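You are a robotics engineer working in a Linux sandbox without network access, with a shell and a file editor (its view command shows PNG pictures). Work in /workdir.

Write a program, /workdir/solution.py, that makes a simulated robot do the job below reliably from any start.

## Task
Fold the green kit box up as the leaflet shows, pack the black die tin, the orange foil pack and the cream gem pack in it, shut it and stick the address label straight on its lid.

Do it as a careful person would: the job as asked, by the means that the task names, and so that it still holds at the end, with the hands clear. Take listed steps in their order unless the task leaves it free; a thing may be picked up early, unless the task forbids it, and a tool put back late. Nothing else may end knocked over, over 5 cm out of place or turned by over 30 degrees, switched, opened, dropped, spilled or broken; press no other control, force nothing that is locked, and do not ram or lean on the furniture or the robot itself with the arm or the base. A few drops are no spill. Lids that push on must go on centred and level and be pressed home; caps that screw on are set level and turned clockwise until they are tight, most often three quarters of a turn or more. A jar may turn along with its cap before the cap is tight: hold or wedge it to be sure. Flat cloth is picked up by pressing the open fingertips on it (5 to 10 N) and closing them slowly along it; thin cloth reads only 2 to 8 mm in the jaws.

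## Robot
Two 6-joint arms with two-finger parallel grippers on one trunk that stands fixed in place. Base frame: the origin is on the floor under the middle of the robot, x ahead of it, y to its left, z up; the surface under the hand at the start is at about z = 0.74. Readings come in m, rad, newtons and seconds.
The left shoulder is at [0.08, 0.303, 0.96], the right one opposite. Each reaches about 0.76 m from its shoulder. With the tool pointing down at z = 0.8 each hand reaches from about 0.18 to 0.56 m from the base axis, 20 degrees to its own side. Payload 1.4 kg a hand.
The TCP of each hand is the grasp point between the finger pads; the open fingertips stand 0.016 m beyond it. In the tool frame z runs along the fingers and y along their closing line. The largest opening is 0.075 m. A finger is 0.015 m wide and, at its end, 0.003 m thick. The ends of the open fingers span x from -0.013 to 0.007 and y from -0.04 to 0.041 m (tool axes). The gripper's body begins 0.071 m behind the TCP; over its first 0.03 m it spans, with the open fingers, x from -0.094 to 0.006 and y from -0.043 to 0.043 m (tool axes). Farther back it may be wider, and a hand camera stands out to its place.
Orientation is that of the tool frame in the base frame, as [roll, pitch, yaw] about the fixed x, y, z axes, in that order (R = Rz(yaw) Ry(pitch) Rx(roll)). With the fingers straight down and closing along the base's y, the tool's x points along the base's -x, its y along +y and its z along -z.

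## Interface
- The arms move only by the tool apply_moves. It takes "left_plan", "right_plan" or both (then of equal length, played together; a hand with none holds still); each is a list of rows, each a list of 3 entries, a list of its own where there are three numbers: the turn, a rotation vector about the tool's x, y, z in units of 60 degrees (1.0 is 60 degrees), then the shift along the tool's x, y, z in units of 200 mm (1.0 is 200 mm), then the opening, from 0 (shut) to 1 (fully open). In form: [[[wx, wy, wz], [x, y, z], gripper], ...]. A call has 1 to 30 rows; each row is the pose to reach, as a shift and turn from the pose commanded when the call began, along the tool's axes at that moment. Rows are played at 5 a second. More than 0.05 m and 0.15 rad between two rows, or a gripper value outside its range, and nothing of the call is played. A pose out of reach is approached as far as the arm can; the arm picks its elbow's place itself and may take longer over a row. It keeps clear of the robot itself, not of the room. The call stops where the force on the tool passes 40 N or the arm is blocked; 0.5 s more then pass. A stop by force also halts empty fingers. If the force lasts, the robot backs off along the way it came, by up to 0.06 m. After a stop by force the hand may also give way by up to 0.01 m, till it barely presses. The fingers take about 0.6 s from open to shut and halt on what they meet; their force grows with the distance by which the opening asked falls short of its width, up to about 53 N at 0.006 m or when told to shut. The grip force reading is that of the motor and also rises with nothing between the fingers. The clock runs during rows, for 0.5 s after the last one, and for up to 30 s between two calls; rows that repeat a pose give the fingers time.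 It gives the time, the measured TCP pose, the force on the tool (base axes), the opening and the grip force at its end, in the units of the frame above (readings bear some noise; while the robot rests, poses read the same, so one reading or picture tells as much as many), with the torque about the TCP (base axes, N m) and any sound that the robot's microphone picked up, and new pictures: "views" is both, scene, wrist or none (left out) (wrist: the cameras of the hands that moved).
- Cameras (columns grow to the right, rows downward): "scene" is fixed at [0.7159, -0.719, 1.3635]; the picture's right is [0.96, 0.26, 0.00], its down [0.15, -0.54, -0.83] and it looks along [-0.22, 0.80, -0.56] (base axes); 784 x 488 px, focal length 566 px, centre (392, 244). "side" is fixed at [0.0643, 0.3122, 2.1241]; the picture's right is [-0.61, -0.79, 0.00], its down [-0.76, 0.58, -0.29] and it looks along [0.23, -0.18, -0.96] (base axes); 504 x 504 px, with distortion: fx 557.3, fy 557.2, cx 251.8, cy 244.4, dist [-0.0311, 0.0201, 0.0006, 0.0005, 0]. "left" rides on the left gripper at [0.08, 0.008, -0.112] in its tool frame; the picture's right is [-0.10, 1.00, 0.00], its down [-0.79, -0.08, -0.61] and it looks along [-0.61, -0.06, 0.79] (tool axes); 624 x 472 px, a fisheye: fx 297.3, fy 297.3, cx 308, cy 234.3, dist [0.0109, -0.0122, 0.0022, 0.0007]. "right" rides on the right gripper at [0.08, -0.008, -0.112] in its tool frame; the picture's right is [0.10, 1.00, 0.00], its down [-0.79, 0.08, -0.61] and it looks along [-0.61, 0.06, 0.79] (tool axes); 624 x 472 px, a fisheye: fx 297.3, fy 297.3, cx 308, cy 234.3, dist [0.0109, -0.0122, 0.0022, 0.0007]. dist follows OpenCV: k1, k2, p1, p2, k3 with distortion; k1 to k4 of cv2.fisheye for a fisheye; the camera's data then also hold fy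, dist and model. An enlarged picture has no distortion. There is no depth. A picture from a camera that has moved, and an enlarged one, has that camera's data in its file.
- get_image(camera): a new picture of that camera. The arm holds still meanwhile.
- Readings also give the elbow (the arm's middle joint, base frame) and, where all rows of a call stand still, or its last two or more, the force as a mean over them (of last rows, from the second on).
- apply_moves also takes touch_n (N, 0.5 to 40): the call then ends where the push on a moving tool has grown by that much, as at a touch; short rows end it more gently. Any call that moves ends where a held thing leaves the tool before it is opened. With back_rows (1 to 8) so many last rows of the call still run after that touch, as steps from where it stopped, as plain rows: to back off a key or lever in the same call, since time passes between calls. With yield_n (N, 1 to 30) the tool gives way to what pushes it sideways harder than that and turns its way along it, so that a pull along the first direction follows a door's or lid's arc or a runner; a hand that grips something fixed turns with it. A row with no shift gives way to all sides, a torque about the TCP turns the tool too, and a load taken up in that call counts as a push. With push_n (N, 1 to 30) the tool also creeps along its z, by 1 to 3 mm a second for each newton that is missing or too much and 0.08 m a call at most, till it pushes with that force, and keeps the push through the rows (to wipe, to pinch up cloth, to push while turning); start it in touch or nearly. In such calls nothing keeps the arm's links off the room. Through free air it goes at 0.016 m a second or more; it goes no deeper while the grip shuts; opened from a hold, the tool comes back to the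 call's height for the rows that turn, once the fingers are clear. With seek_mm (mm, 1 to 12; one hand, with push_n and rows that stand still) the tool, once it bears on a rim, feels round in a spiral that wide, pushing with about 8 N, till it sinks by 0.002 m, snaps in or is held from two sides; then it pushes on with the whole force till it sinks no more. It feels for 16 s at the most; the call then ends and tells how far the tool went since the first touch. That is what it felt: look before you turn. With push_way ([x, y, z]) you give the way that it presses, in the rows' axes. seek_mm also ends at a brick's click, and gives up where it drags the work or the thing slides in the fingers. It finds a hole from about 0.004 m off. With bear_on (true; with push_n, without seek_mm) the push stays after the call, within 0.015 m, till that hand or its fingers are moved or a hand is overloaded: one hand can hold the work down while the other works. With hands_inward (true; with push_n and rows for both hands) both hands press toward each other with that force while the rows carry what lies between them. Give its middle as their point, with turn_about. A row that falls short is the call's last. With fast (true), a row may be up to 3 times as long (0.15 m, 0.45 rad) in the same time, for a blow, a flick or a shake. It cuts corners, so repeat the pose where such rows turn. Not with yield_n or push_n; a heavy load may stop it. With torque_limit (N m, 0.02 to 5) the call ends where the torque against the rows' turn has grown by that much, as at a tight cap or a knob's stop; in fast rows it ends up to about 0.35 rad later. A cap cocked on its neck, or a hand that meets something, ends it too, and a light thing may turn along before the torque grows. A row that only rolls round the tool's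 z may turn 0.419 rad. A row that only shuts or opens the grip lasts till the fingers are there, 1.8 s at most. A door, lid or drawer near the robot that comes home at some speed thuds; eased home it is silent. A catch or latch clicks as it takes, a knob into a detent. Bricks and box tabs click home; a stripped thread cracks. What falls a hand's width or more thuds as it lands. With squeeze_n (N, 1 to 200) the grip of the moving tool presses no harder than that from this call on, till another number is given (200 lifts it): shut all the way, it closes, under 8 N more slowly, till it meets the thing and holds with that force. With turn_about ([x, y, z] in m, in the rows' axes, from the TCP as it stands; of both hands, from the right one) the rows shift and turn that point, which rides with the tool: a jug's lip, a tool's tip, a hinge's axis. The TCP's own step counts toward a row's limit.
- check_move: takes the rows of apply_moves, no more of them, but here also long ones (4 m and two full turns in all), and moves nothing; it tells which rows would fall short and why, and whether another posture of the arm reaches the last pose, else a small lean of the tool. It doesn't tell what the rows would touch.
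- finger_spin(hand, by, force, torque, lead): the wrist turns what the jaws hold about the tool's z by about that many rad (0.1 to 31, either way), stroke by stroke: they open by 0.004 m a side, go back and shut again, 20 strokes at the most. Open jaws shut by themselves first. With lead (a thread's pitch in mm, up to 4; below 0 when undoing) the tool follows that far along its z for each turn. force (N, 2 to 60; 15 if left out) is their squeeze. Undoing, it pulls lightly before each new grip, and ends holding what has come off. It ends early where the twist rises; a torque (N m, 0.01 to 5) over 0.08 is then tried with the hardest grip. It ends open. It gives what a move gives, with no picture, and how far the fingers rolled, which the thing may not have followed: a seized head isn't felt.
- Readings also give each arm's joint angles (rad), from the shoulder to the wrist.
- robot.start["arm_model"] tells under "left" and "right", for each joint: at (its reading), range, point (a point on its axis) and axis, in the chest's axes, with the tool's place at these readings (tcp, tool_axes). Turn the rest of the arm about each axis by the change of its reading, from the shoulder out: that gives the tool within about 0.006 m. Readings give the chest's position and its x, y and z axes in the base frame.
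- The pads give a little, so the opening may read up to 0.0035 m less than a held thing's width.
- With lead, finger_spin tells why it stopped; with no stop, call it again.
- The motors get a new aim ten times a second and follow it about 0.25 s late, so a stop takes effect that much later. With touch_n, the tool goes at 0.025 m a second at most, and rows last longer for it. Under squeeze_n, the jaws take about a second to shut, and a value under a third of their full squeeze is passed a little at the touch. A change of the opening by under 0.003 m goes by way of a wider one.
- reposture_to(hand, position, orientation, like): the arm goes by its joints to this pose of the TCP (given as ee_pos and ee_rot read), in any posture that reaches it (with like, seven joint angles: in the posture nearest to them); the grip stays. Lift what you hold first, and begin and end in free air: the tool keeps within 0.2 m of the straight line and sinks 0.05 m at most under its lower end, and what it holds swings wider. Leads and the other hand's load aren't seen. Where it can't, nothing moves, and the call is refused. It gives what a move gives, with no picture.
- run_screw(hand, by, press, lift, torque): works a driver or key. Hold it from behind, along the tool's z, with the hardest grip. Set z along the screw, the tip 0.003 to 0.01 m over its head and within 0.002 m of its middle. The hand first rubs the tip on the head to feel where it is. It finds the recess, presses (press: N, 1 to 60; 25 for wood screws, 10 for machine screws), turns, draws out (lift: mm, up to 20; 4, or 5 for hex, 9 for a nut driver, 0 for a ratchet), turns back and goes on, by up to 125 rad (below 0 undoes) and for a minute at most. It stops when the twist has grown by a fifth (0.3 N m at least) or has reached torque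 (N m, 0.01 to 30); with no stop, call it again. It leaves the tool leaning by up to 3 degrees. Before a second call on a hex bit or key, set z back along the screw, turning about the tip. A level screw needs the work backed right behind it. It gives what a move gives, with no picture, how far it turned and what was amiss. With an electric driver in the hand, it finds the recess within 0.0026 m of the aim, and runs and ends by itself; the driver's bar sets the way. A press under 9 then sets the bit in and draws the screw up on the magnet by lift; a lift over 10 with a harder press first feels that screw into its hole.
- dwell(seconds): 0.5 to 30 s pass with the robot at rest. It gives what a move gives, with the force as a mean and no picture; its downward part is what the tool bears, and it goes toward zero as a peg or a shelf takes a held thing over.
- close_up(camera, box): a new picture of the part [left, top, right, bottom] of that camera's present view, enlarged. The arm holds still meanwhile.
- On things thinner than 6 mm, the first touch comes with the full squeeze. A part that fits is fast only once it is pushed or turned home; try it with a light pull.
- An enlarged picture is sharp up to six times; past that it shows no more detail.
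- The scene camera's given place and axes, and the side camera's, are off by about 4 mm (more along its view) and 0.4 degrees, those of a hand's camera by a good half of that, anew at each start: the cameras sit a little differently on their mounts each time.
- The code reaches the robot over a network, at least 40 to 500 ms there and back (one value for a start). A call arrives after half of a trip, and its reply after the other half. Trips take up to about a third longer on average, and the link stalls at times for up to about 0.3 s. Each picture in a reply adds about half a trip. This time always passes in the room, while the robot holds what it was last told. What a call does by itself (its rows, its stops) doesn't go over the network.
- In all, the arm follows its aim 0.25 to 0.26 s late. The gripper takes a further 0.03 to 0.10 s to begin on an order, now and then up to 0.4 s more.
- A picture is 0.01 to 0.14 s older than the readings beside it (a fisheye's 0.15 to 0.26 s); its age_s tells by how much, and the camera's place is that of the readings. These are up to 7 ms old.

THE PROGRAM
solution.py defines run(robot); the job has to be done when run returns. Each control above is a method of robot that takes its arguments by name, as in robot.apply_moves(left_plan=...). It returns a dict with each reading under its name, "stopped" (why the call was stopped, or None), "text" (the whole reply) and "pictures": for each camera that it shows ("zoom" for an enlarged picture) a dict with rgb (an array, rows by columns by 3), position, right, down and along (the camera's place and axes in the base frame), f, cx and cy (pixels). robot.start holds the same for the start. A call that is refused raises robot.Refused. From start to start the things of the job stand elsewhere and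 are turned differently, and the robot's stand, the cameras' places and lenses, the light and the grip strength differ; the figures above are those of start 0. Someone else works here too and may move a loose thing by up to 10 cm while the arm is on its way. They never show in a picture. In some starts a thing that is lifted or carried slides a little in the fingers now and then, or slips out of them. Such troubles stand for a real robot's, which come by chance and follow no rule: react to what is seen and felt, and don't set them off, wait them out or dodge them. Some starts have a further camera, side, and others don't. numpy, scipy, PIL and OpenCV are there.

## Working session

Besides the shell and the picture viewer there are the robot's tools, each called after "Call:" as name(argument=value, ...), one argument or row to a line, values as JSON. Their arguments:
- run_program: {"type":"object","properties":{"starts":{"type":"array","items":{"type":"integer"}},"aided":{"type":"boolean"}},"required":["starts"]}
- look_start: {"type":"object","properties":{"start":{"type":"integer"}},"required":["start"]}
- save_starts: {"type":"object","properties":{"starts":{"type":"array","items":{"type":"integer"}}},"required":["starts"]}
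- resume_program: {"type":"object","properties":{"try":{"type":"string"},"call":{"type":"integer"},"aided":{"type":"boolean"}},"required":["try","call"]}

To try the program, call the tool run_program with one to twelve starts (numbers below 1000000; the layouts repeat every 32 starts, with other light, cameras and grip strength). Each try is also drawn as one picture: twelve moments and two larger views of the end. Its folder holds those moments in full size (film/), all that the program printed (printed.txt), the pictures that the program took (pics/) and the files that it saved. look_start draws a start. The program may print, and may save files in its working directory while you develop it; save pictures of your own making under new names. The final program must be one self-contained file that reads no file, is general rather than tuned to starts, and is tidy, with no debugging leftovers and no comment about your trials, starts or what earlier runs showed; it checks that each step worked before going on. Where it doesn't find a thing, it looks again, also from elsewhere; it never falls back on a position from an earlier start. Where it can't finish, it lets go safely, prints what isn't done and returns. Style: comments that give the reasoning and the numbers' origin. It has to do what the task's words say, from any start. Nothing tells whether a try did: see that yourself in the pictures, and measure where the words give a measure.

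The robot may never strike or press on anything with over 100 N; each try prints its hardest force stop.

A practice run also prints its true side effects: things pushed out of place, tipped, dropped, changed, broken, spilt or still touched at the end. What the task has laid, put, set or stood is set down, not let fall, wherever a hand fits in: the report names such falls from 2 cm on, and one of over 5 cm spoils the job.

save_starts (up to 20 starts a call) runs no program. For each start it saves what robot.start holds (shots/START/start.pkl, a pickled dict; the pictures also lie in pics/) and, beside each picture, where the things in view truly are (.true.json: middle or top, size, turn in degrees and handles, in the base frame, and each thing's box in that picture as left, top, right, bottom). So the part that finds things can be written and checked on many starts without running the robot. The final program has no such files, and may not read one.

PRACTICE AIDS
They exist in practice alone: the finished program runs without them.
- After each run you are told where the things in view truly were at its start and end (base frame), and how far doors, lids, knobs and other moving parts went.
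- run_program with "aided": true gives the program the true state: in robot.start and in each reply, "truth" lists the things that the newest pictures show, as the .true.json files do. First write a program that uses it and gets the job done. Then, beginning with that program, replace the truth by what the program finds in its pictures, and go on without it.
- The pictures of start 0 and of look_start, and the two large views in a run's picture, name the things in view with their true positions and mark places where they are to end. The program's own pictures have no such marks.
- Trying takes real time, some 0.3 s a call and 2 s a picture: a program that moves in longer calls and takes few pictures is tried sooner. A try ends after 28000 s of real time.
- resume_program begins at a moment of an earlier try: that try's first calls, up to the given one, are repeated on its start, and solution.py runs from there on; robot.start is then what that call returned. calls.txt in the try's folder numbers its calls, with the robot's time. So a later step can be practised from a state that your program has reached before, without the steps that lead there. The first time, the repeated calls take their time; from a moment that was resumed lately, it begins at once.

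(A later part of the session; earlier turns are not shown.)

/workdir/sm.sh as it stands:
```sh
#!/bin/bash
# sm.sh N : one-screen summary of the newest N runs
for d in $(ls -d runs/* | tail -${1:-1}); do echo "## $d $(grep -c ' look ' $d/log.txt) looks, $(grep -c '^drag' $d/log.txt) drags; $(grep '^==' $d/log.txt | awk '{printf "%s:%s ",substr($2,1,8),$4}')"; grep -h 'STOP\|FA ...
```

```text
truly, parts that move: green kit box right lid wing turns from 90 (shut) to 0 (open) degrees: 0 at the start, 0 to 155.2 on the way, 89.2 at the end; green kit box tuck flap turns from 90 (shut) to 0 (open) degrees: -0 at the start, -0 to 114.7 on the way, 81.2 at the end; green kit box lid turns from 90 (shut) to 0 (open) degrees: 0 at the start, -4.1 to 97.8 on the way, 97.8 at the end; green kit box right back ear turns from 90 (shut) to 0 (open) degrees: 0 at the start, 0 to 151.2 on the way, 89.5 at the end; green kit box back wall turns from 90 (shut) to 0 (open) degrees: -0 at the start, -0.1 to 89.9 on the way, 84.4 at the end; green kit box left inner wall turns from 90 (shut) to 0 (open) degrees: 0 at the start, 0 to 137.8 on the way, 90 at the end; green kit box right outer wall turns from 90 (shut) to 0 (open) degrees: 0 at the start, -0.1 to 90.4 on the way, 89.6 at the end; green kit box right wall top turns from 90 (shut) to 0 (open) degrees: 0 at the start, -0.9 to 90.6 on the way, 89.7 at the end

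start 7: the program ran to its end; ended at 88 s after 57 calls; force stops 1, the hardest at 40 N; side effects: kit box left side is still touched; picture: runs/097_start7/film.png
truly, at the start (base frame, m): green kit box middle [0.427, 0.077, 0.741], turned -115.0 degrees; black die tin middle [0.474, 0.564, 0.757], turned 8.0 degrees; green kit box inside top [0.431, 0.076, 0.743], turned -115.0 degrees; orange foil pack middle [0.482, 0.47, 0.758], turned 5.0 degrees; cream gem pack middle [0.489, 0.38, 0.757], turned 1.0 degrees; address label middle [0.383, -0.275, 0.815], turned -114.0 degrees; green kit box right front ear middle [0.289, 0.007, 0.741], turned to -0.0 degrees (shut 90.0, open 0.0); green kit box right outer wall middle [0.371, -0.043, 0.741], turned to 0.0 degrees (shut 90.0, open 0.0); green kit box right wall top middle [0.354, -0.077, 0.741], turned to 0.0 degrees (shut 90.0, open 0.0); green kit box front wall middle [0.341, 0.118, 0.741], turned to 0.0 degrees (shut 90.0, open 0.0); green kit box right inner wall middle [0.338, -0.111, 0.741], turned to 0.0 degrees (shut 90.0, open 0.0); green kit box right back ear middle [0.461, -0.074, 0.741], turned to 0.0 degrees (shut 90.0, open 0.0); green kit box back wall middle [0.514, 0.036, 0.741], turned to -0.0 degrees (shut 90.0, open 0.0); green kit box left front ear middle [0.394, 0.229, 0.741], turned to -0.0 degrees (shut 90.0, open 0.0); green kit box left outer wall middle [0.484, 0.198, 0.741], turned to 0.0 degrees (shut 90.0, open 0.0); kit goods board middle [0.482, 0.47, 0.744], turned 5.0 degrees
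truly, at the end (base frame, m): green kit box middle [0.369, 0.094, 0.741], turned -90.0 degrees; black die tin middle [0.471, 0.582, 0.757], turned 2.0 degrees; green kit box inside top [0.373, 0.094, 0.743], turned -90.0 degrees; orange foil pack middle [0.469, 0.488, 0.758], turned -2.0 degrees; cream gem pack middle [0.467, 0.398, 0.757], turned -5.0 degrees; address label middle [0.383, -0.275, 0.815], turned -114.0 degrees; green kit box left outer wall middle [0.368, 0.227, 0.741], turned to -0.0 degrees (shut 90.0, open 0.0); green kit box right outer wall middle [0.369, -0.039, 0.742], turned to 0.0 degrees (shut 90.0, open 0.0); green kit box left wall top middle [0.368, 0.265, 0.742], turned to 0.7 degrees (shut 90.0, open 0.0); green kit box right wall top middle [0.369, -0.077, 0.742], turned to 0.2 degrees (shut 90.0, open 0.0); green kit box left inner wall middle [0.368, 0.302, 0.742], turned to -0.0 degrees (shut 90.0, open 0.0); green kit box right back ear middle [0.464, -0.028, 0.742], turned to 0.0 degrees (shut 90.0, open 0.0); green kit box left front ear middle [0.274, 0.216, 0.742], turned to 0.1 degrees (shut 90.0, open 0.0); green kit box right inner wall middle [0.369, -0.114, 0.742], turned to -0.0 degrees (shut 90.0, open 0.0); green kit box left back ear middle [0.463, 0.217, 0.742], turned to 0.2 degrees (shut 90.0, open 0.0); green kit box right front ear middle [0.274, -0.029, 0.742], turned to 0.1 degrees (shut 90.0, open 0.0)
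truly, parts that move: green kit box right front ear turns from 90 (shut) to 0 (open) degrees: -0 at the start, -0 to 0.1 on the way, 0.1 at the end; green kit box right outer wall turns from 90 (shut) to 0 (open) degrees: 0 at the start, 0 to 0 on the way, 0 at the end; green kit box right wall top turns from 90 (shut) to 0 (open) degrees: 0 at the start, 0 to 0.2 on the way, 0.2 at the end; green kit box front wall turns from 90 (shut) to 0 (open) degrees: 0 at the start, 0 to 0 on the way, 0 at the end; green kit box right inner wall turns from 90 (shut) to 0 (open) degrees: 0 at the start, 0 to 0 on the way, -0 at the end; green kit box right back ear turns from 90 (shut) to 0 (open) degrees: 0 at the start, 0 to 0 on the way, 0 at the end; green kit box back wall turns from 90 (shut) to 0 (open) degrees: -0 at the start, -0 to -0 on the way, -0 at the end; green kit box left front ear turns from 90 (shut) to 0 (open) degrees: -0 at the start, -0 to 0.1 on the way, 0.1 at the end

start 35: the program ran to its end; ended at 671 s after 363 calls; force stops 0; side effects: none; picture: runs/097_start35/film.png
truly, at the start (base frame, m): green kit box middle [0.371, -0.043, 0.741], turned -143.0 degrees; black die tin middle [0.471, 0.326, 0.757], turned -73.0 degrees; green kit box inside top [0.373, -0.047, 0.743], turned -143.0 degrees; orange foil pack middle [0.378, 0.305, 0.758], turned -77.0 degrees; cream gem pack middle [0.29, 0.285, 0.757], turned -81.0 degrees; address label middle [0.404, -0.398, 0.815], turned -91.0 degrees; green kit box right outer wall middle [0.264, -0.123, 0.741], turned to 0.0 degrees (shut 90.0, open 0.0); green kit box right back ear middle [0.329, -0.193, 0.741], turned to 0.0 degrees (shut 90.0, open 0.0); green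 kit box right wall top middle [0.234, -0.145, 0.741], turned to 0.0 degrees (shut 90.0, open 0.0); green kit box back wall middle [0.428, -0.121, 0.741], turned to -0.0 degrees (shut 90.0, open 0.0); green kit box right front ear middle [0.216, -0.04, 0.741], turned to -0.0 degrees (shut 90.0, open 0.0); green kit box front wall middle [0.314, 0.033, 0.741], turned to 0.0 degrees (shut 90.0, open 0.0); kit goods board middle [0.378, 0.305, 0.744], turned -77.0 degrees; green kit box right inner wall middle [0.204, -0.167, 0.741], turned to 0.0 degrees (shut 90.0, open 0.0); green kit box left front ear middle [0.413, 0.106, 0.741], turned to -0.0 degrees (shut 90.0, open 0.0); green kit box right lid wing middle [0.394, -0.264, 0.741], turned to 0.0 degrees (shut 90.0, open 0.0)
truly, at the end (base frame, m): green kit box middle [0.39, -0.026, 0.741], turned -91.0 degrees; black die tin middle [0.368, -0.046, 0.751], turned 90.0 degrees; green kit box inside top [0.394, -0.026, 0.743], turned -91.0 degrees; orange foil pack middle [0.427, -0.043, 0.752], turned 89.0 degrees; cream gem pack middle [0.29, 0.285, 0.757], turned -81.0 degrees; address label middle [0.404, -0.398, 0.815], turned -91.0 degrees; green kit box left wall top middle [0.392, 0.069, 0.811], turned to 89.0 degrees (shut 90.0, open 0.0); green kit box lid middle [0.465, -0.027, 0.87], turned to -1.1 degrees (shut 90.0, open 0.0); green kit box left inner wall middle [0.392, 0.066, 0.777], turned to 90.4 degrees (shut 90.0, open 0.0); green kit box left front ear middle [0.358, 0.07, 0.775], turned to 89.5 degrees (shut 90.0, open 0.0); green kit box left outer wall middle [0.392, 0.073, 0.776], turned to 89.6 degrees (shut 90.0, open 0.0); green kit box left lid wing middle [0.467, 0.086, 0.87],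 turned to 0.2 degrees (shut 90.0, open 0.0); green kit box front wall middle [0.328, -0.025, 0.776], turned to 89.8 degrees (shut 90.0, open 0.0); green kit box left back ear middle [0.429, 0.069, 0.777], turned to 89.6 degrees (shut 90.0, open 0.0); green kit box back wall middle [0.455, -0.027, 0.776], turned to 84.3 degrees (shut 90.0, open 0.0); green kit box tuck flap middle [0.476, -0.027, 0.96], turned to -0.8 degrees (shut 90.0, open 0.0)
truly, parts that move: green kit box right outer wall turns from 90 (shut) to 0 (open) degrees: 0 at the start, -0.1 to 90.5 on the way, 89.6 at the end; green kit box right back ear turns from 90 (shut) to 0 (open) degrees: 0 at the start, 0 to 151.3 on the way, 89.5 at the end; green kit box right wall top turns from 90 (shut) to 0 (open) degrees: 0 at the start, -1.1 to 90.2 on the way, 89.9 at the end; green kit box back wall turns from 90 (shut) to 0 (open) degrees: -0 at the start, -0.1 to 88 on the way, 84.3 at the end; green kit box right front ear turns from 90 (shut) to 0 (open) degrees: -0 at the start, -51.6 to 163.8 on the way, 89.5 at the end; green kit box front wall turns from 90 (shut) to 0 (open) degrees: 0 at the start, 0 to 153.1 on the way, 89.8 at the end; green kit box right inner wall turns from 90 (shut) to 0 (open) degrees: 0 at the start, 0 to 138 on the way, 89.5 at the end; green kit box left front ear turns from 90 (shut) to 0 (open) degrees: -0 at the start, -51.6 to 162.2 on the way, 89.5 at the end

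start 5: the program ran to its end; ended at 503 s after 251 calls; force stops 0; side effects: none; picture: runs/097_start5/film.png
truly, at the start (base frame, m): green kit box middle [0.387, 0.028, 0.741], turned -84.0 degrees; black die tin middle [0.506, 0.355, 0.757], turned -84.0 degrees; green kit box inside top [0.391, 0.028, 0.743], turned -84.0 degrees; orange foil pack middle [0.411, 0.351, 0.758], turned -87.0 degrees; cream gem pack middle [0.321, 0.347, 0.757], turned -91.0 degrees; address label middle [0.447, -0.397, 0.815], turned -86.0 degrees; label feeder middle [0.485, -0.394, 0.777], turned -86.0 degrees; green kit box left inner wall middle [0.365, 0.235, 0.741], turned to 0.0 degrees (shut 90.0, open 0.0); green kit box left wall top middle [0.369, 0.198, 0.741], turned to 0.0 degrees (shut 90.0, open 0.0); green kit box left outer wall middle [0.373, 0.16, 0.741], turned to 0.0 degrees (shut 90.0, open 0.0); green kit box left front ear middle [0.28, 0.14, 0.741], turned to -0.0 degrees (shut 90.0, open 0.0); kit goods board middle [0.411, 0.351, 0.744], turned -87.0 degrees; green kit box left back ear middle [0.469, 0.16, 0.741], turned to 0.0 degrees (shut 90.0, open 0.0); green kit box right inner wall middle [0.409, -0.179, 0.741], turned to 0.0 degrees (shut 90.0, open 0.0); green kit box front wall middle [0.292, 0.018, 0.741], turned to 0.0 degrees (shut 90.0, open 0.0); green kit box right wall top middle [0.405, -0.142, 0.741], turned to 0.0 degrees (shut 90.0, open 0.0)
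truly, at the end (base frame, m): green kit box middle [0.31, 0.028, 0.76], turned -104.0 degrees; black die tin middle [0.506, 0.355, 0.757], turned -84.0 degrees; green kit box inside top [0.314, 0.027, 0.76], turned -104.0 degrees; orange foil pack middle [0.411, 0.351, 0.758], turned -87.0 degrees; cream gem pack middle [0.321, 0.347, 0.757], turned -91.0 degrees; address label middle [0.447, -0.397, 0.815], turned -86.0 degrees; green kit box right inner wall middle [0.263, -0.173, 0.768], turned to 15.4 degrees (shut 90.0, open 0.0); green kit box left inner wall middle [0.362, 0.229, 0.768], turned to 14.7 degrees (shut 90.0, open 0.0); green kit box left front ear middle [0.303, 0.131, 0.811], turned to 84.8 degrees (shut 90.0, open 0.0); green kit box right wall top middle [0.269, -0.137, 0.76], turned to -0.5 degrees (shut 90.0, open 0.0); green kit box right front ear middle [0.256, -0.057, 0.811], turned to 86.9 degrees (shut 90.0, open 0.0); green kit box left wall top middle [0.351, 0.194, 0.76], turned to -0.8 degrees (shut 90.0, open 0.0); green kit box right outer wall middle [0.278, -0.101, 0.76], turned to 0.1 degrees (shut 90.0, open 0.0); green kit box left outer wall middle [0.342, 0.157, 0.76], turned to 0.3 degrees (shut 90.0, open 0.0); green kit box right back ear middle [0.376, -0.088, 0.769], turned to 85.7 degrees (shut 90.0, open 0.0); kit goods board middle [0.411, 0.351, 0.744], turned -87.0 degrees
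truly, parts that move: green kit box left inner wall turns from 90 (shut) to 0 (open) degrees: 0 at the start, 0 to 40.1 on the way, 14.7 at the end; green kit box left wall top turns from 90 (shut) to 0 (open) degrees: 0 at the start, -1.1 to 0.9 on the way, -0.8 at the end; green kit box left outer wall turns from 90 (shut) to 0 (open) degrees: 0 at the start, -0.1 to 0.8 on the way, 0.3 at the end; green kit box left front ear turns from 90 (shut) to 0 (open) degrees: -0 at the start, -43.2 to 164 on the way, 84.8 at the end; green kit box left back ear turns from 90 (shut) to 0 (open) degrees: 0 at the start, 0 to 155.4 on the way, 89.7 at the end; green kit box right inner wall turns from 90 (shut) to 0 (open) degrees: 0 at the start, 0 to 40.1 on the way, 15.4 at the end; green kit box front wall turns from 90 (shut) to 0 (open) degrees: 0 at the start, 0 to 150.8 on the way, 71.9 at the end; green kit box right wall top turns from 90 (shut) to 0 (open) degrees: 0 at the start, -0.6 to 1.2 on the way, -0.5 at the end

start 9: the program ran to its end; ended at 389 s after 246 calls; force stops 0; side effects: none; picture: runs/097_start9/film.png
truly, at the start (base frame, m): green kit box middle [0.337, 0.019, 0.741], turned -55.0 degrees; black die tin middle [0.322, 0.524, 0.757], turned 5.0 degrees; green kit box inside top [0.34, 0.021, 0.743], turned -55.0 degrees; orange foil pack middle [0.325, 0.429, 0.758], turned 2.0 degrees; cream gem pack middle [0.328, 0.339, 0.757], turned -2.0 degrees; address label middle [0.374, -0.312, 0.815], turned -90.0 degrees; green kit box front wall middle [0.258, -0.036, 0.741], turned to 0.0 degrees (shut 90.0, open 0.0); green kit box left front ear middle [0.189, 0.066, 0.741], turned to -0.0 degrees (shut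 90.0, open 0.0); kit goods board middle [0.325, 0.429, 0.744], turned 2.0 degrees; green kit box left outer wall middle [0.261, 0.128, 0.741], turned to -0.0 degrees (shut 90.0, open 0.0); green kit box right front ear middle [0.329, -0.136, 0.741], turned to -0.0 degrees (shut 90.0, open 0.0); green kit box left inner wall middle [0.218, 0.19, 0.741], turned to 0.0 degrees (shut 90.0, open 0.0); green kit box left back ear middle [0.345, 0.174, 0.741], turned to 0.0 degrees (shut 90.0, open 0.0); green kit box left wall top middle [0.24, 0.159, 0.741], turned to 0.0 degrees (shut 90.0, open 0.0); green kit box right outer wall middle [0.413, -0.09, 0.741], turned to 0.0 degrees (shut 90.0, open 0.0); green kit box back wall middle [0.416, 0.074, 0.741], turned to -0.0 degrees (shut 90.0, open 0.0)
truly, at the end (base frame, m): green kit box middle [0.357, 0.206, 0.776], turned -109.0 degrees; black die tin middle [0.324, 0.535, 0.757], turned 8.0 degrees; green kit box inside top [0.361, 0.205, 0.775], turned -109.0 degrees; orange foil pack middle [0.33, 0.441, 0.758], turned 4.0 degrees; cream gem pack middle [0.336, 0.351, 0.757], turned 1.0 degrees; address label middle [0.374, -0.312, 0.815], turned -90.0 degrees; green kit box back wall middle [0.438, 0.178, 0.742], turned to 33.9 degrees (shut 90.0, open 0.0); green kit box left back ear middle [0.469, 0.269, 0.77], turned to 86.7 degrees (shut 90.0, open 0.0); green kit box lid middle [0.527, 0.146, 0.742], turned to -0.5 degrees (shut 90.0, open 0.0); green kit box left lid wing middle [0.565, 0.253, 0.742], turned to 0.2 degrees (shut 90.0, open 0.0); green kit box right inner wall middle [0.292, 0.009, 0.783], turned to 13.2 degrees (shut 90.0, open 0.0); green kit box right back ear middle [0.404, 0.086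, 0.77], turned to 84.9 degrees (shut 90.0, open 0.0); green kit box left front ear middle [0.379, 0.307, 0.829], turned to 74.6 degrees (shut 90.0, open 0.0); green kit box right wall top middle [0.301, 0.045, 0.776], turned to -0.7 degrees (shut 90.0, open 0.0); green kit box left outer wall middle [0.401, 0.332, 0.776], turned to 0.4 degrees (shut 90.0, open 0.0); green kit box front wall middle [0.322, 0.219, 0.841], turned to 80.8 degrees (shut 90.0, open 0.0)
truly, parts that move: green kit box front wall turns from 90 (shut) to 0 (open) degrees: 0 at the start, 0 to 154.7 on the way, 80.8 at the end; green kit box left front ear turns from 90 (shut) to 0 (open) degrees: -0 at the start, -57.2 to 168.2 on the way, 74.6 at the end; green kit box left outer wall turns from 90 (shut) to 0 (open) degrees: -0 at the start, -0.1 to 6.1 on the way, 0.4 at the end; green kit box right front ear turns from 90 (shut) to 0 (open) degrees: -0 at the start, -57.2 to 162.3 on the way, 85.5 at the end; green kit box left inner wall turns from 90 (shut) to 0 (open) degrees: 0 at the start, 0 to 40.9 on the way, 15.4 at the end; green kit box left back ear turns from 90 (shut) to 0 (open) degrees: 0 at the start, 0 to 152.4 on the way, 86.7 at the end; green kit box left wall top turns from 90 (shut) to 0 (open) degrees: 0 at the start, -1.1 to 0.9 on the way, 0.1 at the end; green kit box right outer wall turns from 90 (shut) to 0 (open) degrees: 0 at the start, -0.1 to 0.5 on the way, 0.5 at the end

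start 13: the program ran to its end; ended at 512 s after 328 calls; force stops 0; side effects: none; picture: runs/097_start13/film.png
truly, at the start (base frame, m): green kit box middle [0.301, 0.021, 0.741], turned -123.0 degrees; black die tin middle [0.251, 0.459, 0.757], turned 81.0 degrees; green kit box inside top [0.305, 0.019, 0.743], turned -123.0 degrees; orange foil pack middle [0.343, 0.438, 0.758], turned 77.0 degrees; cream gem pack middle [0.431, 0.418, 0.757], turned 74.0 degrees; address label middle [0.356, -0.331, 0.815], turned -76.0 degrees; label feeder middle [0.393, -0.322, 0.777], turned -76.0 degrees; kit goods board middle [0.343, 0.438, 0.744], turned 77.0 degrees; green kit box right lid wing middle [0.4, -0.177, 0.741], turned to 0.0 degrees (shut 90.0, open 0.0); green kit box left front ear middle [0.289, 0.176, 0.741], turned to -0.0 degrees (shut 90.0, open 0.0); green kit box right back ear middle [0.314, -0.133, 0.741], turned to 0.0 degrees (shut 90.0, open 0.0); green kit box left inner wall middle [0.415, 0.196, 0.741], turned to 0.0 degrees (shut 90.0, open 0.0); green kit box right inner wall middle [0.188, -0.153, 0.741], turned to 0.0 degrees (shut 90.0, open 0.0); green kit box left wall top middle [0.394, 0.164, 0.741], turned to 0.0 degrees (shut 90.0, open 0.0); green kit box left outer wall middle [0.374, 0.133, 0.741], turned to 0.0 degrees (shut 90.0, open 0.0); green kit box right wall top middle [0.208, -0.122, 0.741], turned to 0.0 degrees (shut 90.0, open 0.0)
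truly, at the end (base frame, m): green kit box middle [0.384, 0.018, 0.741], turned -90.0 degrees; black die tin middle [0.255, 0.462, 0.757], turned 85.0 degrees; green kit box inside top [0.388, 0.018, 0.743], turned -90.0 degrees; orange foil pack middle [0.348, 0.447, 0.758], turned 81.0 degrees; cream gem pack middle [0.436, 0.431, 0.757], turned 77.0 degrees; address label middle [0.356, -0.331, 0.815], turned -76.0 degrees; green kit box left wall top middle [0.384, 0.113, 0.811], turned to 90.1 degrees (shut 90.0, open 0.0); green kit box left inner wall middle [0.384, 0.109, 0.777], turned to 89.3 degrees (shut 90.0, open 0.0); green kit box lid middle [0.457, 0.017, 0.87], turned to 0.0 degrees (shut 90.0, open 0.0); green kit box left front ear middle [0.349, 0.113, 0.775], turned to 89.5 degrees (shut 90.0, open 0.0); green kit box left lid wing middle [0.458, 0.13, 0.87], turned to 0.2 degrees (shut 90.0, open 0.0); green kit box left outer wall middle [0.384, 0.116, 0.776], turned to 89.6 degrees (shut 90.0, open 0.0); green kit box front wall middle [0.321, 0.018, 0.776], turned to 88.9 degrees (shut 90.0, open 0.0); green kit box left back ear middle [0.421, 0.113, 0.777], turned to 89.5 degrees (shut 90.0, open 0.0); label feeder middle [0.393, -0.322, 0.777], turned -76.0 degrees; green kit box tuck flap middle [0.466, 0.017, 0.96], turned to 0.0 degrees (shut 90.0, open 0.0)
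truly, parts that move: green kit box right lid wing turns from 90 (shut) to 0 (open) degrees: 0 at the start, 0 to 0.2 on the way, 0.1 at the end; green kit box left front ear turns from 90 (shut) to 0 (open) degrees: -0 at the start, -32.3 to 166.4 on the way, 89.5 at the end; green kit box right back ear turns from 90 (shut) to 0 (open) degrees: 0 at the start, 0 to 150.4 on the way, 89.5 at the end; green kit box left inner wall turns from 90 (shut) to 0 (open) degrees: 0 at the start, 0 to 137.7 on the way, 89.3 at the end; green kit box right inner wall turns from 90 (shut) to 0 (open) degrees: 0 at the start, 0 to 138.2 on the way, 88.9 at the end; green kit box left wall top turns from 90 (shut) to 0 (open) degrees: 0 at the start, -1.1 to 90.5 on the way, 90.1 at the end; green kit box left outer wall turns from 90 (shut) to 0 (open) degrees: 0 at the start, -0.1 to 90.4 on the way, 89.6 at the end; green kit box right wall top turns from 90 (shut) to 0 (open) degrees: 0 at the start, -1.2 to 90.9 on the way, 90.5 at the end

start 15: the program ran to its end; ended at 472 s after 248 calls; force stops 1, the hardest at 40 N; side effects: none; picture: runs/097_start15/film.png
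truly, at the start (base frame, m): green kit box middle [0.469, -0.025, 0.741], turned -128.0 degrees; black die tin middle [0.413, 0.359, 0.757], turned 106.0 degrees; green kit box inside top [0.472, -0.027, 0.743], turned -128.0 degrees; orange foil pack middle [0.505, 0.379, 0.758], turned 103.0 degrees; cream gem pack middle [0.593, 0.399, 0.757], turned 99.0 degrees; address label middle [0.494, -0.371, 0.815], turned -112.0 degrees; label feeder middle [0.529, -0.386, 0.777], turned -112.0 degrees; green kit box right inner wall middle [0.341, -0.189, 0.741], turned to 0.0 degrees (shut 90.0, open 0.0); green kit box right wall top middle [0.364, -0.16, 0.741], turned to 0.0 degrees (shut 90.0, open 0.0); green kit box right back ear middle [0.468, -0.18, 0.741], turned to 0.0 degrees (shut 90.0, open 0.0); kit goods board middle [0.505, 0.379, 0.744], turned 103.0 degrees; green kit box right outer wall middle [0.387, -0.13, 0.741], turned to 0.0 degrees (shut 90.0, open 0.0); green kit box right lid wing middle [0.55, -0.231, 0.741], turned to 0.0 degrees (shut 90.0, open 0.0); green kit box right front ear middle [0.319, -0.064, 0.741], turned to -0.0 degrees (shut 90.0, open 0.0)
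truly, at the end (base frame, m): green kit box middle [0.466, 0.016, 0.741], turned -111.0 degrees; black die tin middle [0.413, 0.359, 0.757], turned 106.0 degrees; green kit box inside top [0.47, 0.015, 0.743], turned -111.0 degrees; orange foil pack middle [0.505, 0.379, 0.758], turned 103.0 degrees; cream gem pack middle [0.593, 0.399, 0.757], turned 99.0 degrees; address label middle [0.494, -0.371, 0.815], turned -112.0 degrees; green kit box left inner wall middle [0.541, 0.209, 0.75], turned to 15.2 degrees (shut 90.0, open 0.0); green kit box right inner wall middle [0.391, -0.177, 0.751], turned to 15.1 degrees (shut 90.0, open 0.0); green kit box left wall top middle [0.528, 0.175, 0.742], turned to -0.4 degrees (shut 90.0, open 0.0); green kit box right wall top middle [0.404, -0.143, 0.742], turned to -0.5 degrees (shut 90.0, open 0.0); green kit box left front ear middle [0.469, 0.118, 0.775], turned to 87.8 degrees (shut 90.0, open 0.0); green kit box right front ear middle [0.399, -0.061, 0.775], turned to 87.1 degrees (shut 90.0, open 0.0); green kit box left outer wall middle [0.514, 0.14, 0.742], turned to 0.1 degrees (shut 90.0, open 0.0); green kit box right outer wall middle [0.418, -0.108, 0.742], turned to 0.4 degrees (shut 90.0, open 0.0); green kit box right back ear middle [0.519, -0.109, 0.769], turned to 85.1 degrees (shut 90.0, open 0.0); green kit box left back ear middle [0.598, 0.095, 0.747], turned to 12.4 degrees (shut 90.0, open 0.0)
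truly, parts that move: green kit box right inner wall turns from 90 (shut) to 0 (open) degrees: 0 at the start, 0 to 41 on the way, 15.1 at the end; green kit box right wall top turns from 90 (shut) to 0 (open) degrees: 0 at the start, -1 to 1 on the way, -0.5 at the end; green kit box right back ear turns from 90 (shut) to 0 (open) degrees: 0 at the start, 0 to 149.9 on the way, 85.1 at the end; green kit box right outer wall turns from 90 (shut) to 0 (open) degrees: 0 at the start, -0.1 to 0.5 on the way, 0.4 at the end; green kit box right lid wing turns from 90 (shut) to 0 (open) degrees: 0 at the start, 0 to 0.2 on the way, 0.2 at the end; green kit box right front ear turns from 90 (shut) to 0 (open) degrees: -0 at the start, -57.6 to 162.5 on the way, 87.1 at the end; green kit box left front ear turns from 90 (shut) to 0 (open) degrees: -0 at the start, -57.6 to 164 on the way, 87.8 at the end; green kit box front wall turns from 90 (shut) to 0 (open) degrees: 0 at the start, 0 to 154.8 on the way, 89.1 at the end

start 16: the program ran to its end; ended at 461 s after 300 calls; force stops 0; side effects: kit box left back ear is still touched; picture: runs/097_start16/film.png
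truly, at the start (base frame, m): green kit box middle [0.45, 0.116, 0.741], turned 163.0 degrees; black die tin middle [0.313, 0.606, 0.757], turned 56.0 degrees; green kit box inside top [0.448, 0.112, 0.743], turned 163.0 degrees; orange foil pack middle [0.388, 0.548, 0.758], turned 53.0 degrees; cream gem pack middle [0.46, 0.493, 0.757], turned 49.0 degrees; address label middle [0.34, -0.242, 0.815], turned -125.0 degrees; green kit box right lid wing middle [0.287, -0.035, 0.741], turned to 0.0 degrees (shut 90.0, open 0.0); green kit box right back ear middle [0.305, 0.06, 0.741], turned to 0.0 degrees (shut 90.0, open 0.0); green kit box lid middle [0.395, -0.067, 0.741], turned to 0.0 degrees (shut 90.0, open 0.0); green kit box back wall middle [0.422, 0.024, 0.741], turned to -0.0 degrees (shut 90.0, open 0.0); green kit box right front ear middle [0.359, 0.242, 0.741], turned to -0.0 degrees (shut 90.0, open 0.0); green kit box right outer wall middle [0.322, 0.154, 0.741], turned to 0.0 degrees (shut 90.0, open 0.0); green kit box right wall top middle [0.286, 0.165, 0.741], turned to 0.0 degrees (shut 90.0, open 0.0); green kit box tuck flap middle [0.369, -0.153, 0.741], turned to -0.0 degrees (shut 90.0, open 0.0); green kit box right inner wall middle [0.25, 0.175, 0.741], turned to 0.0 degrees (shut 90.0, open 0.0); kit goods board middle [0.388, 0.548, 0.744], turned 53.0 degrees
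truly, at the end (base frame, m): green kit box middle [0.336, 0.232, 0.742], turned -102.0 degrees; black die tin middle [0.313, 0.606, 0.757], turned 56.0 degrees; orange foil pack middle [0.388, 0.548, 0.758], turned 53.0 degrees; cream gem pack middle [0.46, 0.493, 0.757], turned 49.0 degrees; address label middle [0.34, -0.242, 0.815], turned -125.0 degrees; green kit box left back ear middle [0.391, 0.318, 0.775], turned to 88.3 degrees (shut 90.0, open 0.0); green kit box right inner wall middle [0.292, 0.03, 0.75], turned to 14.2 degrees (shut 90.0, open 0.0); green kit box left front ear middle [0.32, 0.339, 0.778], turned to 78.0 degrees (shut 90.0, open 0.0); green kit box left outer wall middle [0.365, 0.362, 0.742], turned to 1.4 degrees (shut 90.0, open 0.0); green kit box left wall top middle [0.373, 0.399, 0.743], turned to -0.2 degrees (shut 90.0, open 0.0); green kit box right wall top middle [0.3, 0.065, 0.742], turned to -0.9 degrees (shut 90.0, open 0.0); green kit box left lid wing middle [0.424, 0.329, 0.871], turned to 0.4 degrees (shut 90.0, open 0.0); green kit box back wall middle [0.398, 0.219, 0.776], turned to 88.4 degrees (shut 90.0, open 0.0); green kit box left inner wall middle [0.381, 0.434, 0.752], turned to 14.1 degrees (shut 90.0, open 0.0); green kit box right outer wall middle [0.308, 0.102, 0.742], turned to 0.1 degrees (shut 90.0, open 0.0); green kit box front wall middle [0.272, 0.247, 0.776], turned to 82.0 degrees (shut 90.0, open 0.0)
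truly, parts that move: green kit box right lid wing turns from 90 (shut) to 0 (open) degrees: 0 at the start, 0 to 0.9 on the way, 0.7 at the end; green kit box right back ear turns from 90 (shut) to 0 (open) degrees: 0 at the start, 0 to 155.2 on the way, 88.3 at the end; green kit box lid turns from 90 (shut) to 0 (open) degrees: 0 at the start, -0.8 to 0.2 on the way, 0.2 at the end; green kit box back wall turns from 90 (shut) to 0 (open) degrees: -0 at the start, -0.2 to 88.4 on the way, 88.4 at the end; green kit box right front ear turns from 90 (shut) to 0 (open) degrees: -0 at the start, -46.1 to 162 on the way, 85.1 at the end; green kit box right outer wall turns from 90 (shut) to 0 (open) degrees: 0 at the start, -0.1 to 0.4 on the way, 0.1 at the end; green kit box right wall top turns from 90 (shut) to 0 (open) degrees: 0 at the start, -1.9 to 0.8 on the way, -0.9 at the end; green kit box tuck flap turns from 90 (shut) to 0 (open) degrees: -0 at the start, -0 to -0 on the way, 0 at the end

start 8: the program ran to its end; ended at 482 s after 257 calls; force stops 0; side effects: none; picture: runs/097_start8/film.png
truly, at the start (base frame, m): green kit box middle [0.382, -0.088, 0.741], turned -123.0 degrees; black die tin middle [0.44, 0.419, 0.757], turned 1.0 degrees; green kit box inside top [0.385, -0.091, 0.743], turned -123.0 degrees; orange foil pack middle [0.435, 0.324, 0.758], turned -3.0 degrees; cream gem pack middle [0.43, 0.234, 0.757], turned -7.0 degrees; address label middle [0.437, -0.481, 0.815], turned -91.0 degrees; green kit box front wall middle [0.302, -0.036, 0.741], turned to 0.0 degrees (shut 90.0, open 0.0); green kit box right front ear middle [0.236, -0.139, 0.741], turned to -0.0 degrees (shut 90.0, open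 0.0); green kit box right outer wall middle [0.309, -0.2, 0.741], turned to 0.0 degrees (shut 90.0, open 0.0); green kit box right wall top middle [0.289, -0.232, 0.741], turned to 0.0 degrees (shut 90.0, open 0.0); kit goods board middle [0.435, 0.324, 0.744], turned -3.0 degrees; green kit box left front ear middle [0.37, 0.066, 0.741], turned to -0.0 degrees (shut 90.0, open 0.0); green kit box back wall middle [0.463, -0.141, 0.741], turned to -0.0 degrees (shut 90.0, open 0.0); green kit box right back ear middle [0.394, -0.243, 0.741], turned to 0.0 degrees (shut 90.0, open 0.0); green kit box right inner wall middle [0.268, -0.263, 0.741], turned to 0.0 degrees (shut 90.0, open 0.0); green kit box left outer wall middle [0.455, 0.023, 0.741], turned to 0.0 degrees (shut 90.0, open 0.0)
truly, at the end (base frame, m): green kit box middle [0.283, 0.04, 0.781], turned -109.0 degrees; black die tin middle [0.44, 0.419, 0.757], turned 1.0 degrees; green kit box inside top [0.287, 0.039, 0.78], turned -109.0 degrees; orange foil pack middle [0.435, 0.324, 0.758], turned -3.0 degrees; cream gem pack middle [0.431, 0.239, 0.757], turned -1.0 degrees; address label middle [0.437, -0.481, 0.815], turned -91.0 degrees; green kit box left inner wall middle [0.359, 0.231, 0.8], turned to 15.6 degrees (shut 90.0, open 0.0); green kit box left front ear middle [0.305, 0.144, 0.837], turned to 65.9 degrees (shut 90.0, open 0.0); green kit box left wall top middle [0.34, 0.201, 0.789], turned to 1.3 degrees (shut 90.0, open 0.0); green kit box right inner wall middle [0.224, -0.158, 0.787], turned to 16.8 degrees (shut 90.0, open 0.0); green kit box left outer wall middle [0.327, 0.166, 0.786], turned to 4.2 degrees (shut 90.0, open 0.0); green kit box right wall top middle [0.229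, -0.122, 0.778], turned to 1.1 degrees (shut 90.0, open 0.0); green kit box right front ear middle [0.242, -0.05, 0.831], turned to 83.9 degrees (shut 90.0, open 0.0); green kit box right outer wall middle [0.241, -0.086, 0.778], turned to 1.5 degrees (shut 90.0, open 0.0); green kit box left back ear middle [0.392, 0.105, 0.774], turned to 88.4 degrees (shut 90.0, open 0.0); green kit box front wall middle [0.25, 0.05, 0.847], turned to 81.2 degrees (shut 90.0, open 0.0)
truly, parts that move: green kit box front wall turns from 90 (shut) to 0 (open) degrees: 0 at the start, 0 to 154.2 on the way, 81.2 at the end; green kit box right front ear turns from 90 (shut) to 0 (open) degrees: -0 at the start, -55.5 to 164.3 on the way, 83.9 at the end; green kit box right outer wall turns from 90 (shut) to 0 (open) degrees: 0 at the start, -0.1 to 1.5 on the way, 1.5 at the end; green kit box right wall top turns from 90 (shut) to 0 (open) degrees: 0 at the start, -0.9 to 1.8 on the way, 1.1 at the end; green kit box left front ear turns from 90 (shut) to 0 (open) degrees: -0 at the start, -55.5 to 163 on the way, 65.9 at the end; green kit box back wall turns from 90 (shut) to 0 (open) degrees: -0 at the start, -0.1 to 84.4 on the way, 36.7 at the end; green kit box right back ear turns from 90 (shut) to 0 (open) degrees: 0 at the start, 0 to 150.7 on the way, 86.6 at the end; green kit box right inner wall turns from 90 (shut) to 0 (open) degrees: 0 at the start, -0.1 to 40.5 on the way, 16.8 at the end

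start 10: the program ran to its end; ended at 503 s after 325 calls; force stops 0; side effects: none; picture: runs/097_start10/film.png
truly, at the start (base frame, m): green kit box middle [0.326, 0.125, 0.741], turned -107.0 degrees; black die tin middle [0.295, 0.526, 0.757], turned 65.0 degrees; green kit box inside top [0.33, 0.124, 0.743], turned -107.0 degrees; orange foil pack middle [0.379, 0.48, 0.758], turned 61.0 degrees; cream gem pack middle [0.458, 0.437, 0.757], turned 58.0 degrees; address label middle [0.45, -0.319, 0.815], turned -74.0 degrees; green kit box right outer wall middle [0.287, -0.002, 0.741], turned to 0.0 degrees (shut 90.0, open 0.0); green kit box right wall top middle [0.276, -0.038, 0.741], turned to 0.0 degrees (shut 90.0, open 0.0); green kit box right front ear middle [0.199, 0.036, 0.741], turned to -0.0 degrees (shut 90.0, open 0.0); green kit box right inner wall middle [0.265, -0.074, 0.741], turned to 0.0 degrees (shut 90.0, open 0.0); green kit box right back ear middle [0.38, -0.02, 0.741], turned to 0.0 degrees (shut 90.0, open 0.0); green kit box front wall middle [0.234, 0.154, 0.741], turned to 0.0 degrees (shut 90.0, open 0.0); green kit box back wall middle [0.418, 0.097, 0.741], turned to -0.0 degrees (shut 90.0, open 0.0); green kit box right lid wing middle [0.475, -0.039, 0.741], turned to 0.0 degrees (shut 90.0, open 0.0); kit goods board middle [0.379, 0.48, 0.744], turned 61.0 degrees; green kit box lid middle [0.508, 0.069, 0.741], turned to 0.0 degrees (shut 90.0, open 0.0)
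truly, at the end (base frame, m): green kit box middle [0.387, 0.008, 0.741], turned -92.0 degrees; black die tin middle [0.295, 0.526, 0.757], turned 65.0 degrees; green kit box inside top [0.391, 0.008, 0.743], turned -92.0 degrees; orange foil pack middle [0.379, 0.48, 0.758], turned 61.0 degrees; cream gem pack middle [0.458, 0.437, 0.757], turned 58.0 degrees; address label middle [0.45, -0.319, 0.815], turned -74.0 degrees; green kit box left wall top middle [0.39, 0.103, 0.811], turned to 88.1 degrees (shut 90.0, open 0.0); green kit box left inner wall middle [0.39, 0.1, 0.777], turned to 91.3 degrees (shut 90.0, open 0.0); green kit box lid middle [0.462, 0.006, 0.87], turned to -0.0 degrees (shut 90.0, open 0.0); green kit box left front ear middle [0.356, 0.104, 0.775], turned to 89.5 degrees (shut 90.0, open 0.0); green kit box left lid wing middle [0.465, 0.119, 0.87], turned to 0.2 degrees (shut 90.0, open 0.0); green kit box left outer wall middle [0.39, 0.107, 0.776], turned to 89.6 degrees (shut 90.0, open 0.0); green kit box front wall middle [0.325, 0.01, 0.776], turned to 89.0 degrees (shut 90.0, open 0.0); green kit box left back ear middle [0.428, 0.102, 0.777], turned to 89.6 degrees (shut 90.0, open 0.0); green kit box tuck flap middle [0.471, 0.006, 0.96], turned to -0.0 degrees (shut 90.0, open 0.0); green kit box back wall middle [0.452, 0.006, 0.776], turned to 84.1 degrees (shut 90.0, open 0.0)
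truly, parts that move: green kit box right outer wall turns from 90 (shut) to 0 (open) degrees: 0 at the start, -0.1 to 90.4 on the way, 89.6 at the end; green kit box right wall top turns from 90 (shut) to 0 (open) degrees: 0 at the start, -1 to 84.4 on the way, 84.2 at the end; green kit box right front ear turns from 90 (shut) to 0 (open) degrees: -0 at the start, -23.8 to 164 on the way, 89.5 at the end; green kit box right inner wall turns from 90 (shut) to 0 (open) degrees: 0 at the start, 0 to 135.1 on the way, 95.1 at the end; green kit box right back ear turns from 90 (shut) to 0 (open) degrees: 0 at the start, 0 to 150.6 on the way, 89.5 at the end; green kit box front wall turns from 90 (shut) to 0 (open) degrees: 0 at the start, 0 to 145.2 on the way, 89 at the end; green kit box back wall turns from 90 (shut) to 0 (open) degrees: -0 at the start, -0.3 to 87.2 on the way, 84.1 at the end; green kit box right lid wing turns from 90 (shut) to 0 (open) degrees: 0 at the start, 0 to 0.2 on the way, 0.1 at the end
```

```bash
cd /workdir; ./sm.sh 12
```

```text
## runs/097_start1 33 looks, 8 drags; survey:49 place_bl:105 prise_si:155 raise_fr:199 turn_in_:256 failed:330 
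cal True 9.4 s (0.9,3.7,-9.0)
target [390. 120.   0.] edge 244 wall 704.0 label (422,-292) -98
FAILED Unfinished('the back wall does not come upright') ['lock_right:1502', 'raise_back_wall:1410']
## runs/097_start10 26 looks, 3 drags; survey:49 place_bl:70 prise_si:110 raise_fr:144 turn_in_:201 lock_rig:252 lock_lef:297 failed:325 
cal True 7.1 s (1.3,-5.2,-7.1)
target [385. 105.   0.] edge 188 wall 712.0 label (458,-308) -74
FAILED Unfinished('the die tin is nowhere to be seen') ['pack_goods:1565', 'pack:1569', 'find_good:1637']
## runs/097_start13 27 looks, 5 drags; survey:49 place_bl:84 prise_si:124 raise_fr:158 turn_in_:204 lock_rig:261 lock_lef:300 failed:328 
cal True 9.8 s (0.4,6.8,-7.6)
target [375. 100.   0.] edge 164 wall 696.0 label (350,-332) -74
FAILED Unfinished('the die tin is nowhere to be seen') ['pack_goods:1565', 'pack:1569', 'find_good:1637']
## runs/097_start15 20 looks, 2 drags; survey:49 place_bl:63 prise_si:103 raise_fr:152 failed:248 
cal True 9.5 s (1.6,-2.2,-7.8)
target [410.  25.   0.] edge 332 wall 652.0 label (498,-364) -110
  STOP prise 1235 Blocked('stopped in row 1 (left hand): the force on the tool passed its limit at 40 N (the readings are from after the stop); the commanded pose is no
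  STOP fold_over 1269 Blocked('the left arm does not reach [590. 150. 107.]')
  STOP fold_over 1269 Blocked('the left arm does not reach [590. 151. 107.]')
  STOP fold_over 1269 Blocked('the left arm does not reach [590. 150. 107.]')
  STOP fold_over 1269 Blocked('the left arm does not reach [589. 149. 107.]')
  STOP fold_over 1269 Blocked('the left arm does not reach [589. 148. 107.]')
FAILED Unfinished('the left back ear does not stand') ['turn_in_ears:1332', 'fold_till:1288', 'until:1004']
## runs/097_start16 28 looks, 7 drags; survey:49 place_bl:98 prise_si:158 raise_fr:192 turn_in_:249 failed:300 
cal True 7.2 s (-1.2,-0.8,12)
target [395. 120.   0.] edge 180 wall 736.0 label (330,-248) -130
  STOP lift_wall 1442 Blocked("right hand out of reach, approached as far as the arm can: row 8 (row 8: the arm would meet the robot's body; short by 0.024 m and 0.0 rad)")
FAILED Blocked("right hand out of reach, approached as far as the arm can: row 8 (row 8: the arm would meet the robot's body; short by 0.024 m and 0.0 rad)") ['lock_right:1505', 'lock_wall:1487', 'lift_wall:1442', 'go:24', 'go:882
## runs/097_start2 36 looks, 4 drags; survey:49 place_bl:77 prise_si:117 raise_fr:162 turn_in_:208 lock_rig:259 lock_lef:303 pack_goo:379 prepare_:433 shut_lid:455 stick_la:494 
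cal True 9.8 s (0.1,-3.1,-7.6)
target [375. -60.   0.] edge 232 wall 540.0 label (470,-448) -50
  STOP prise 1235 Blocked('stopped in row 1 (left hand): the force on the tool passed its limit at 40 N (the readings are from after the stop); the commanded pose is no
## runs/097_start35 27 looks, 2 drags; survey:49 place_bl:63 prise_si:103 raise_fr:137 turn_in_:194 lock_rig:245 lock_lef:284 failed:363 
cal True 10.7 s (0.6,9.1,-11)
target [375. -20.   0.] edge 172 wall 600.0 label (398,-392) -90
FAILED Unfinished('the gem pack is nowhere to be seen') ['pack_goods:1565', 'pack:1569', 'find_good:1637']
## runs/097_start5 22 looks, 1 drags; survey:49 place_bl:56 prise_si:96 raise_fr:130 turn_in_:187 failed:251 
cal True 7.2 s (0.9,-3.8,1.0)
target [385.  20.   0.] edge 192 wall 652.0 label (458,-392) -86
FAILED Unfinished('the back wall does not come upright') ['lock_right:1502', 'raise_back_wall:1410']
## runs/097_start6 39 looks, 7 drags; survey:49 place_bl:98 prise_si:148 raise_fr:182 turn_in_:228 lock_rig:279 lock_lef:320 pack_goo:403 prepare_:457 shut_lid:479 stick_la:518 
cal True 9.8 s (-0.0,-0.9,-2.1)
target [390. -10.   0.] edge 192 wall 592.0 label (342,-428) -110
## runs/097_start7 1 looks, 2 drags; survey:49 failed:57 
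cal True 7.0 s (0.4,-4.9,1.0)
target [375.  90.   0.] edge 244 wall 696.0 label (390,-272) -114
  STOP drag 1199 Blocked('stopped in row 7 (right hand): the force on the tool passed its limit at 40 N (the readings are from after the stop); the commanded pose is n
FAILED Blocked('stopped in row 7 (right hand): the force on the tool passed its limit at 40 N (the readings are from after the stop); the commanded pose is now the measured one') ['place_blank:1181', 'drag:14', 'drag:1199', 'go:24
## runs/097_start8 24 looks, 2 drags; survey:49 place_bl:63 prise_si:103 raise_fr:137 turn_in_:183 failed:257 
cal True 10.4 s (0.5,-4.0,1.0)
target [390. -80.   0.] edge 192 wall 548.0 label (446,-476) -90
FAILED Unfinished('the back wall does not come upright') ['lock_right:1502', 'raise_back_wall:1410']
## runs/097_start9 21 looks, 3 drags; survey:49 place_bl:70 prise_si:110 raise_fr:144 turn_in_:201 failed:246 
cal True 8.0 s (0.7,-5.1,-1.1)
target [415.  50.   0.] edge 192 wall 704.0 label (378,-308) -90
FAILED Blocked('the left jaws did not shut on card') ['lock_right:1502', 'raise_back_wall:1393', 'take:1379', 'pinch:943']
```

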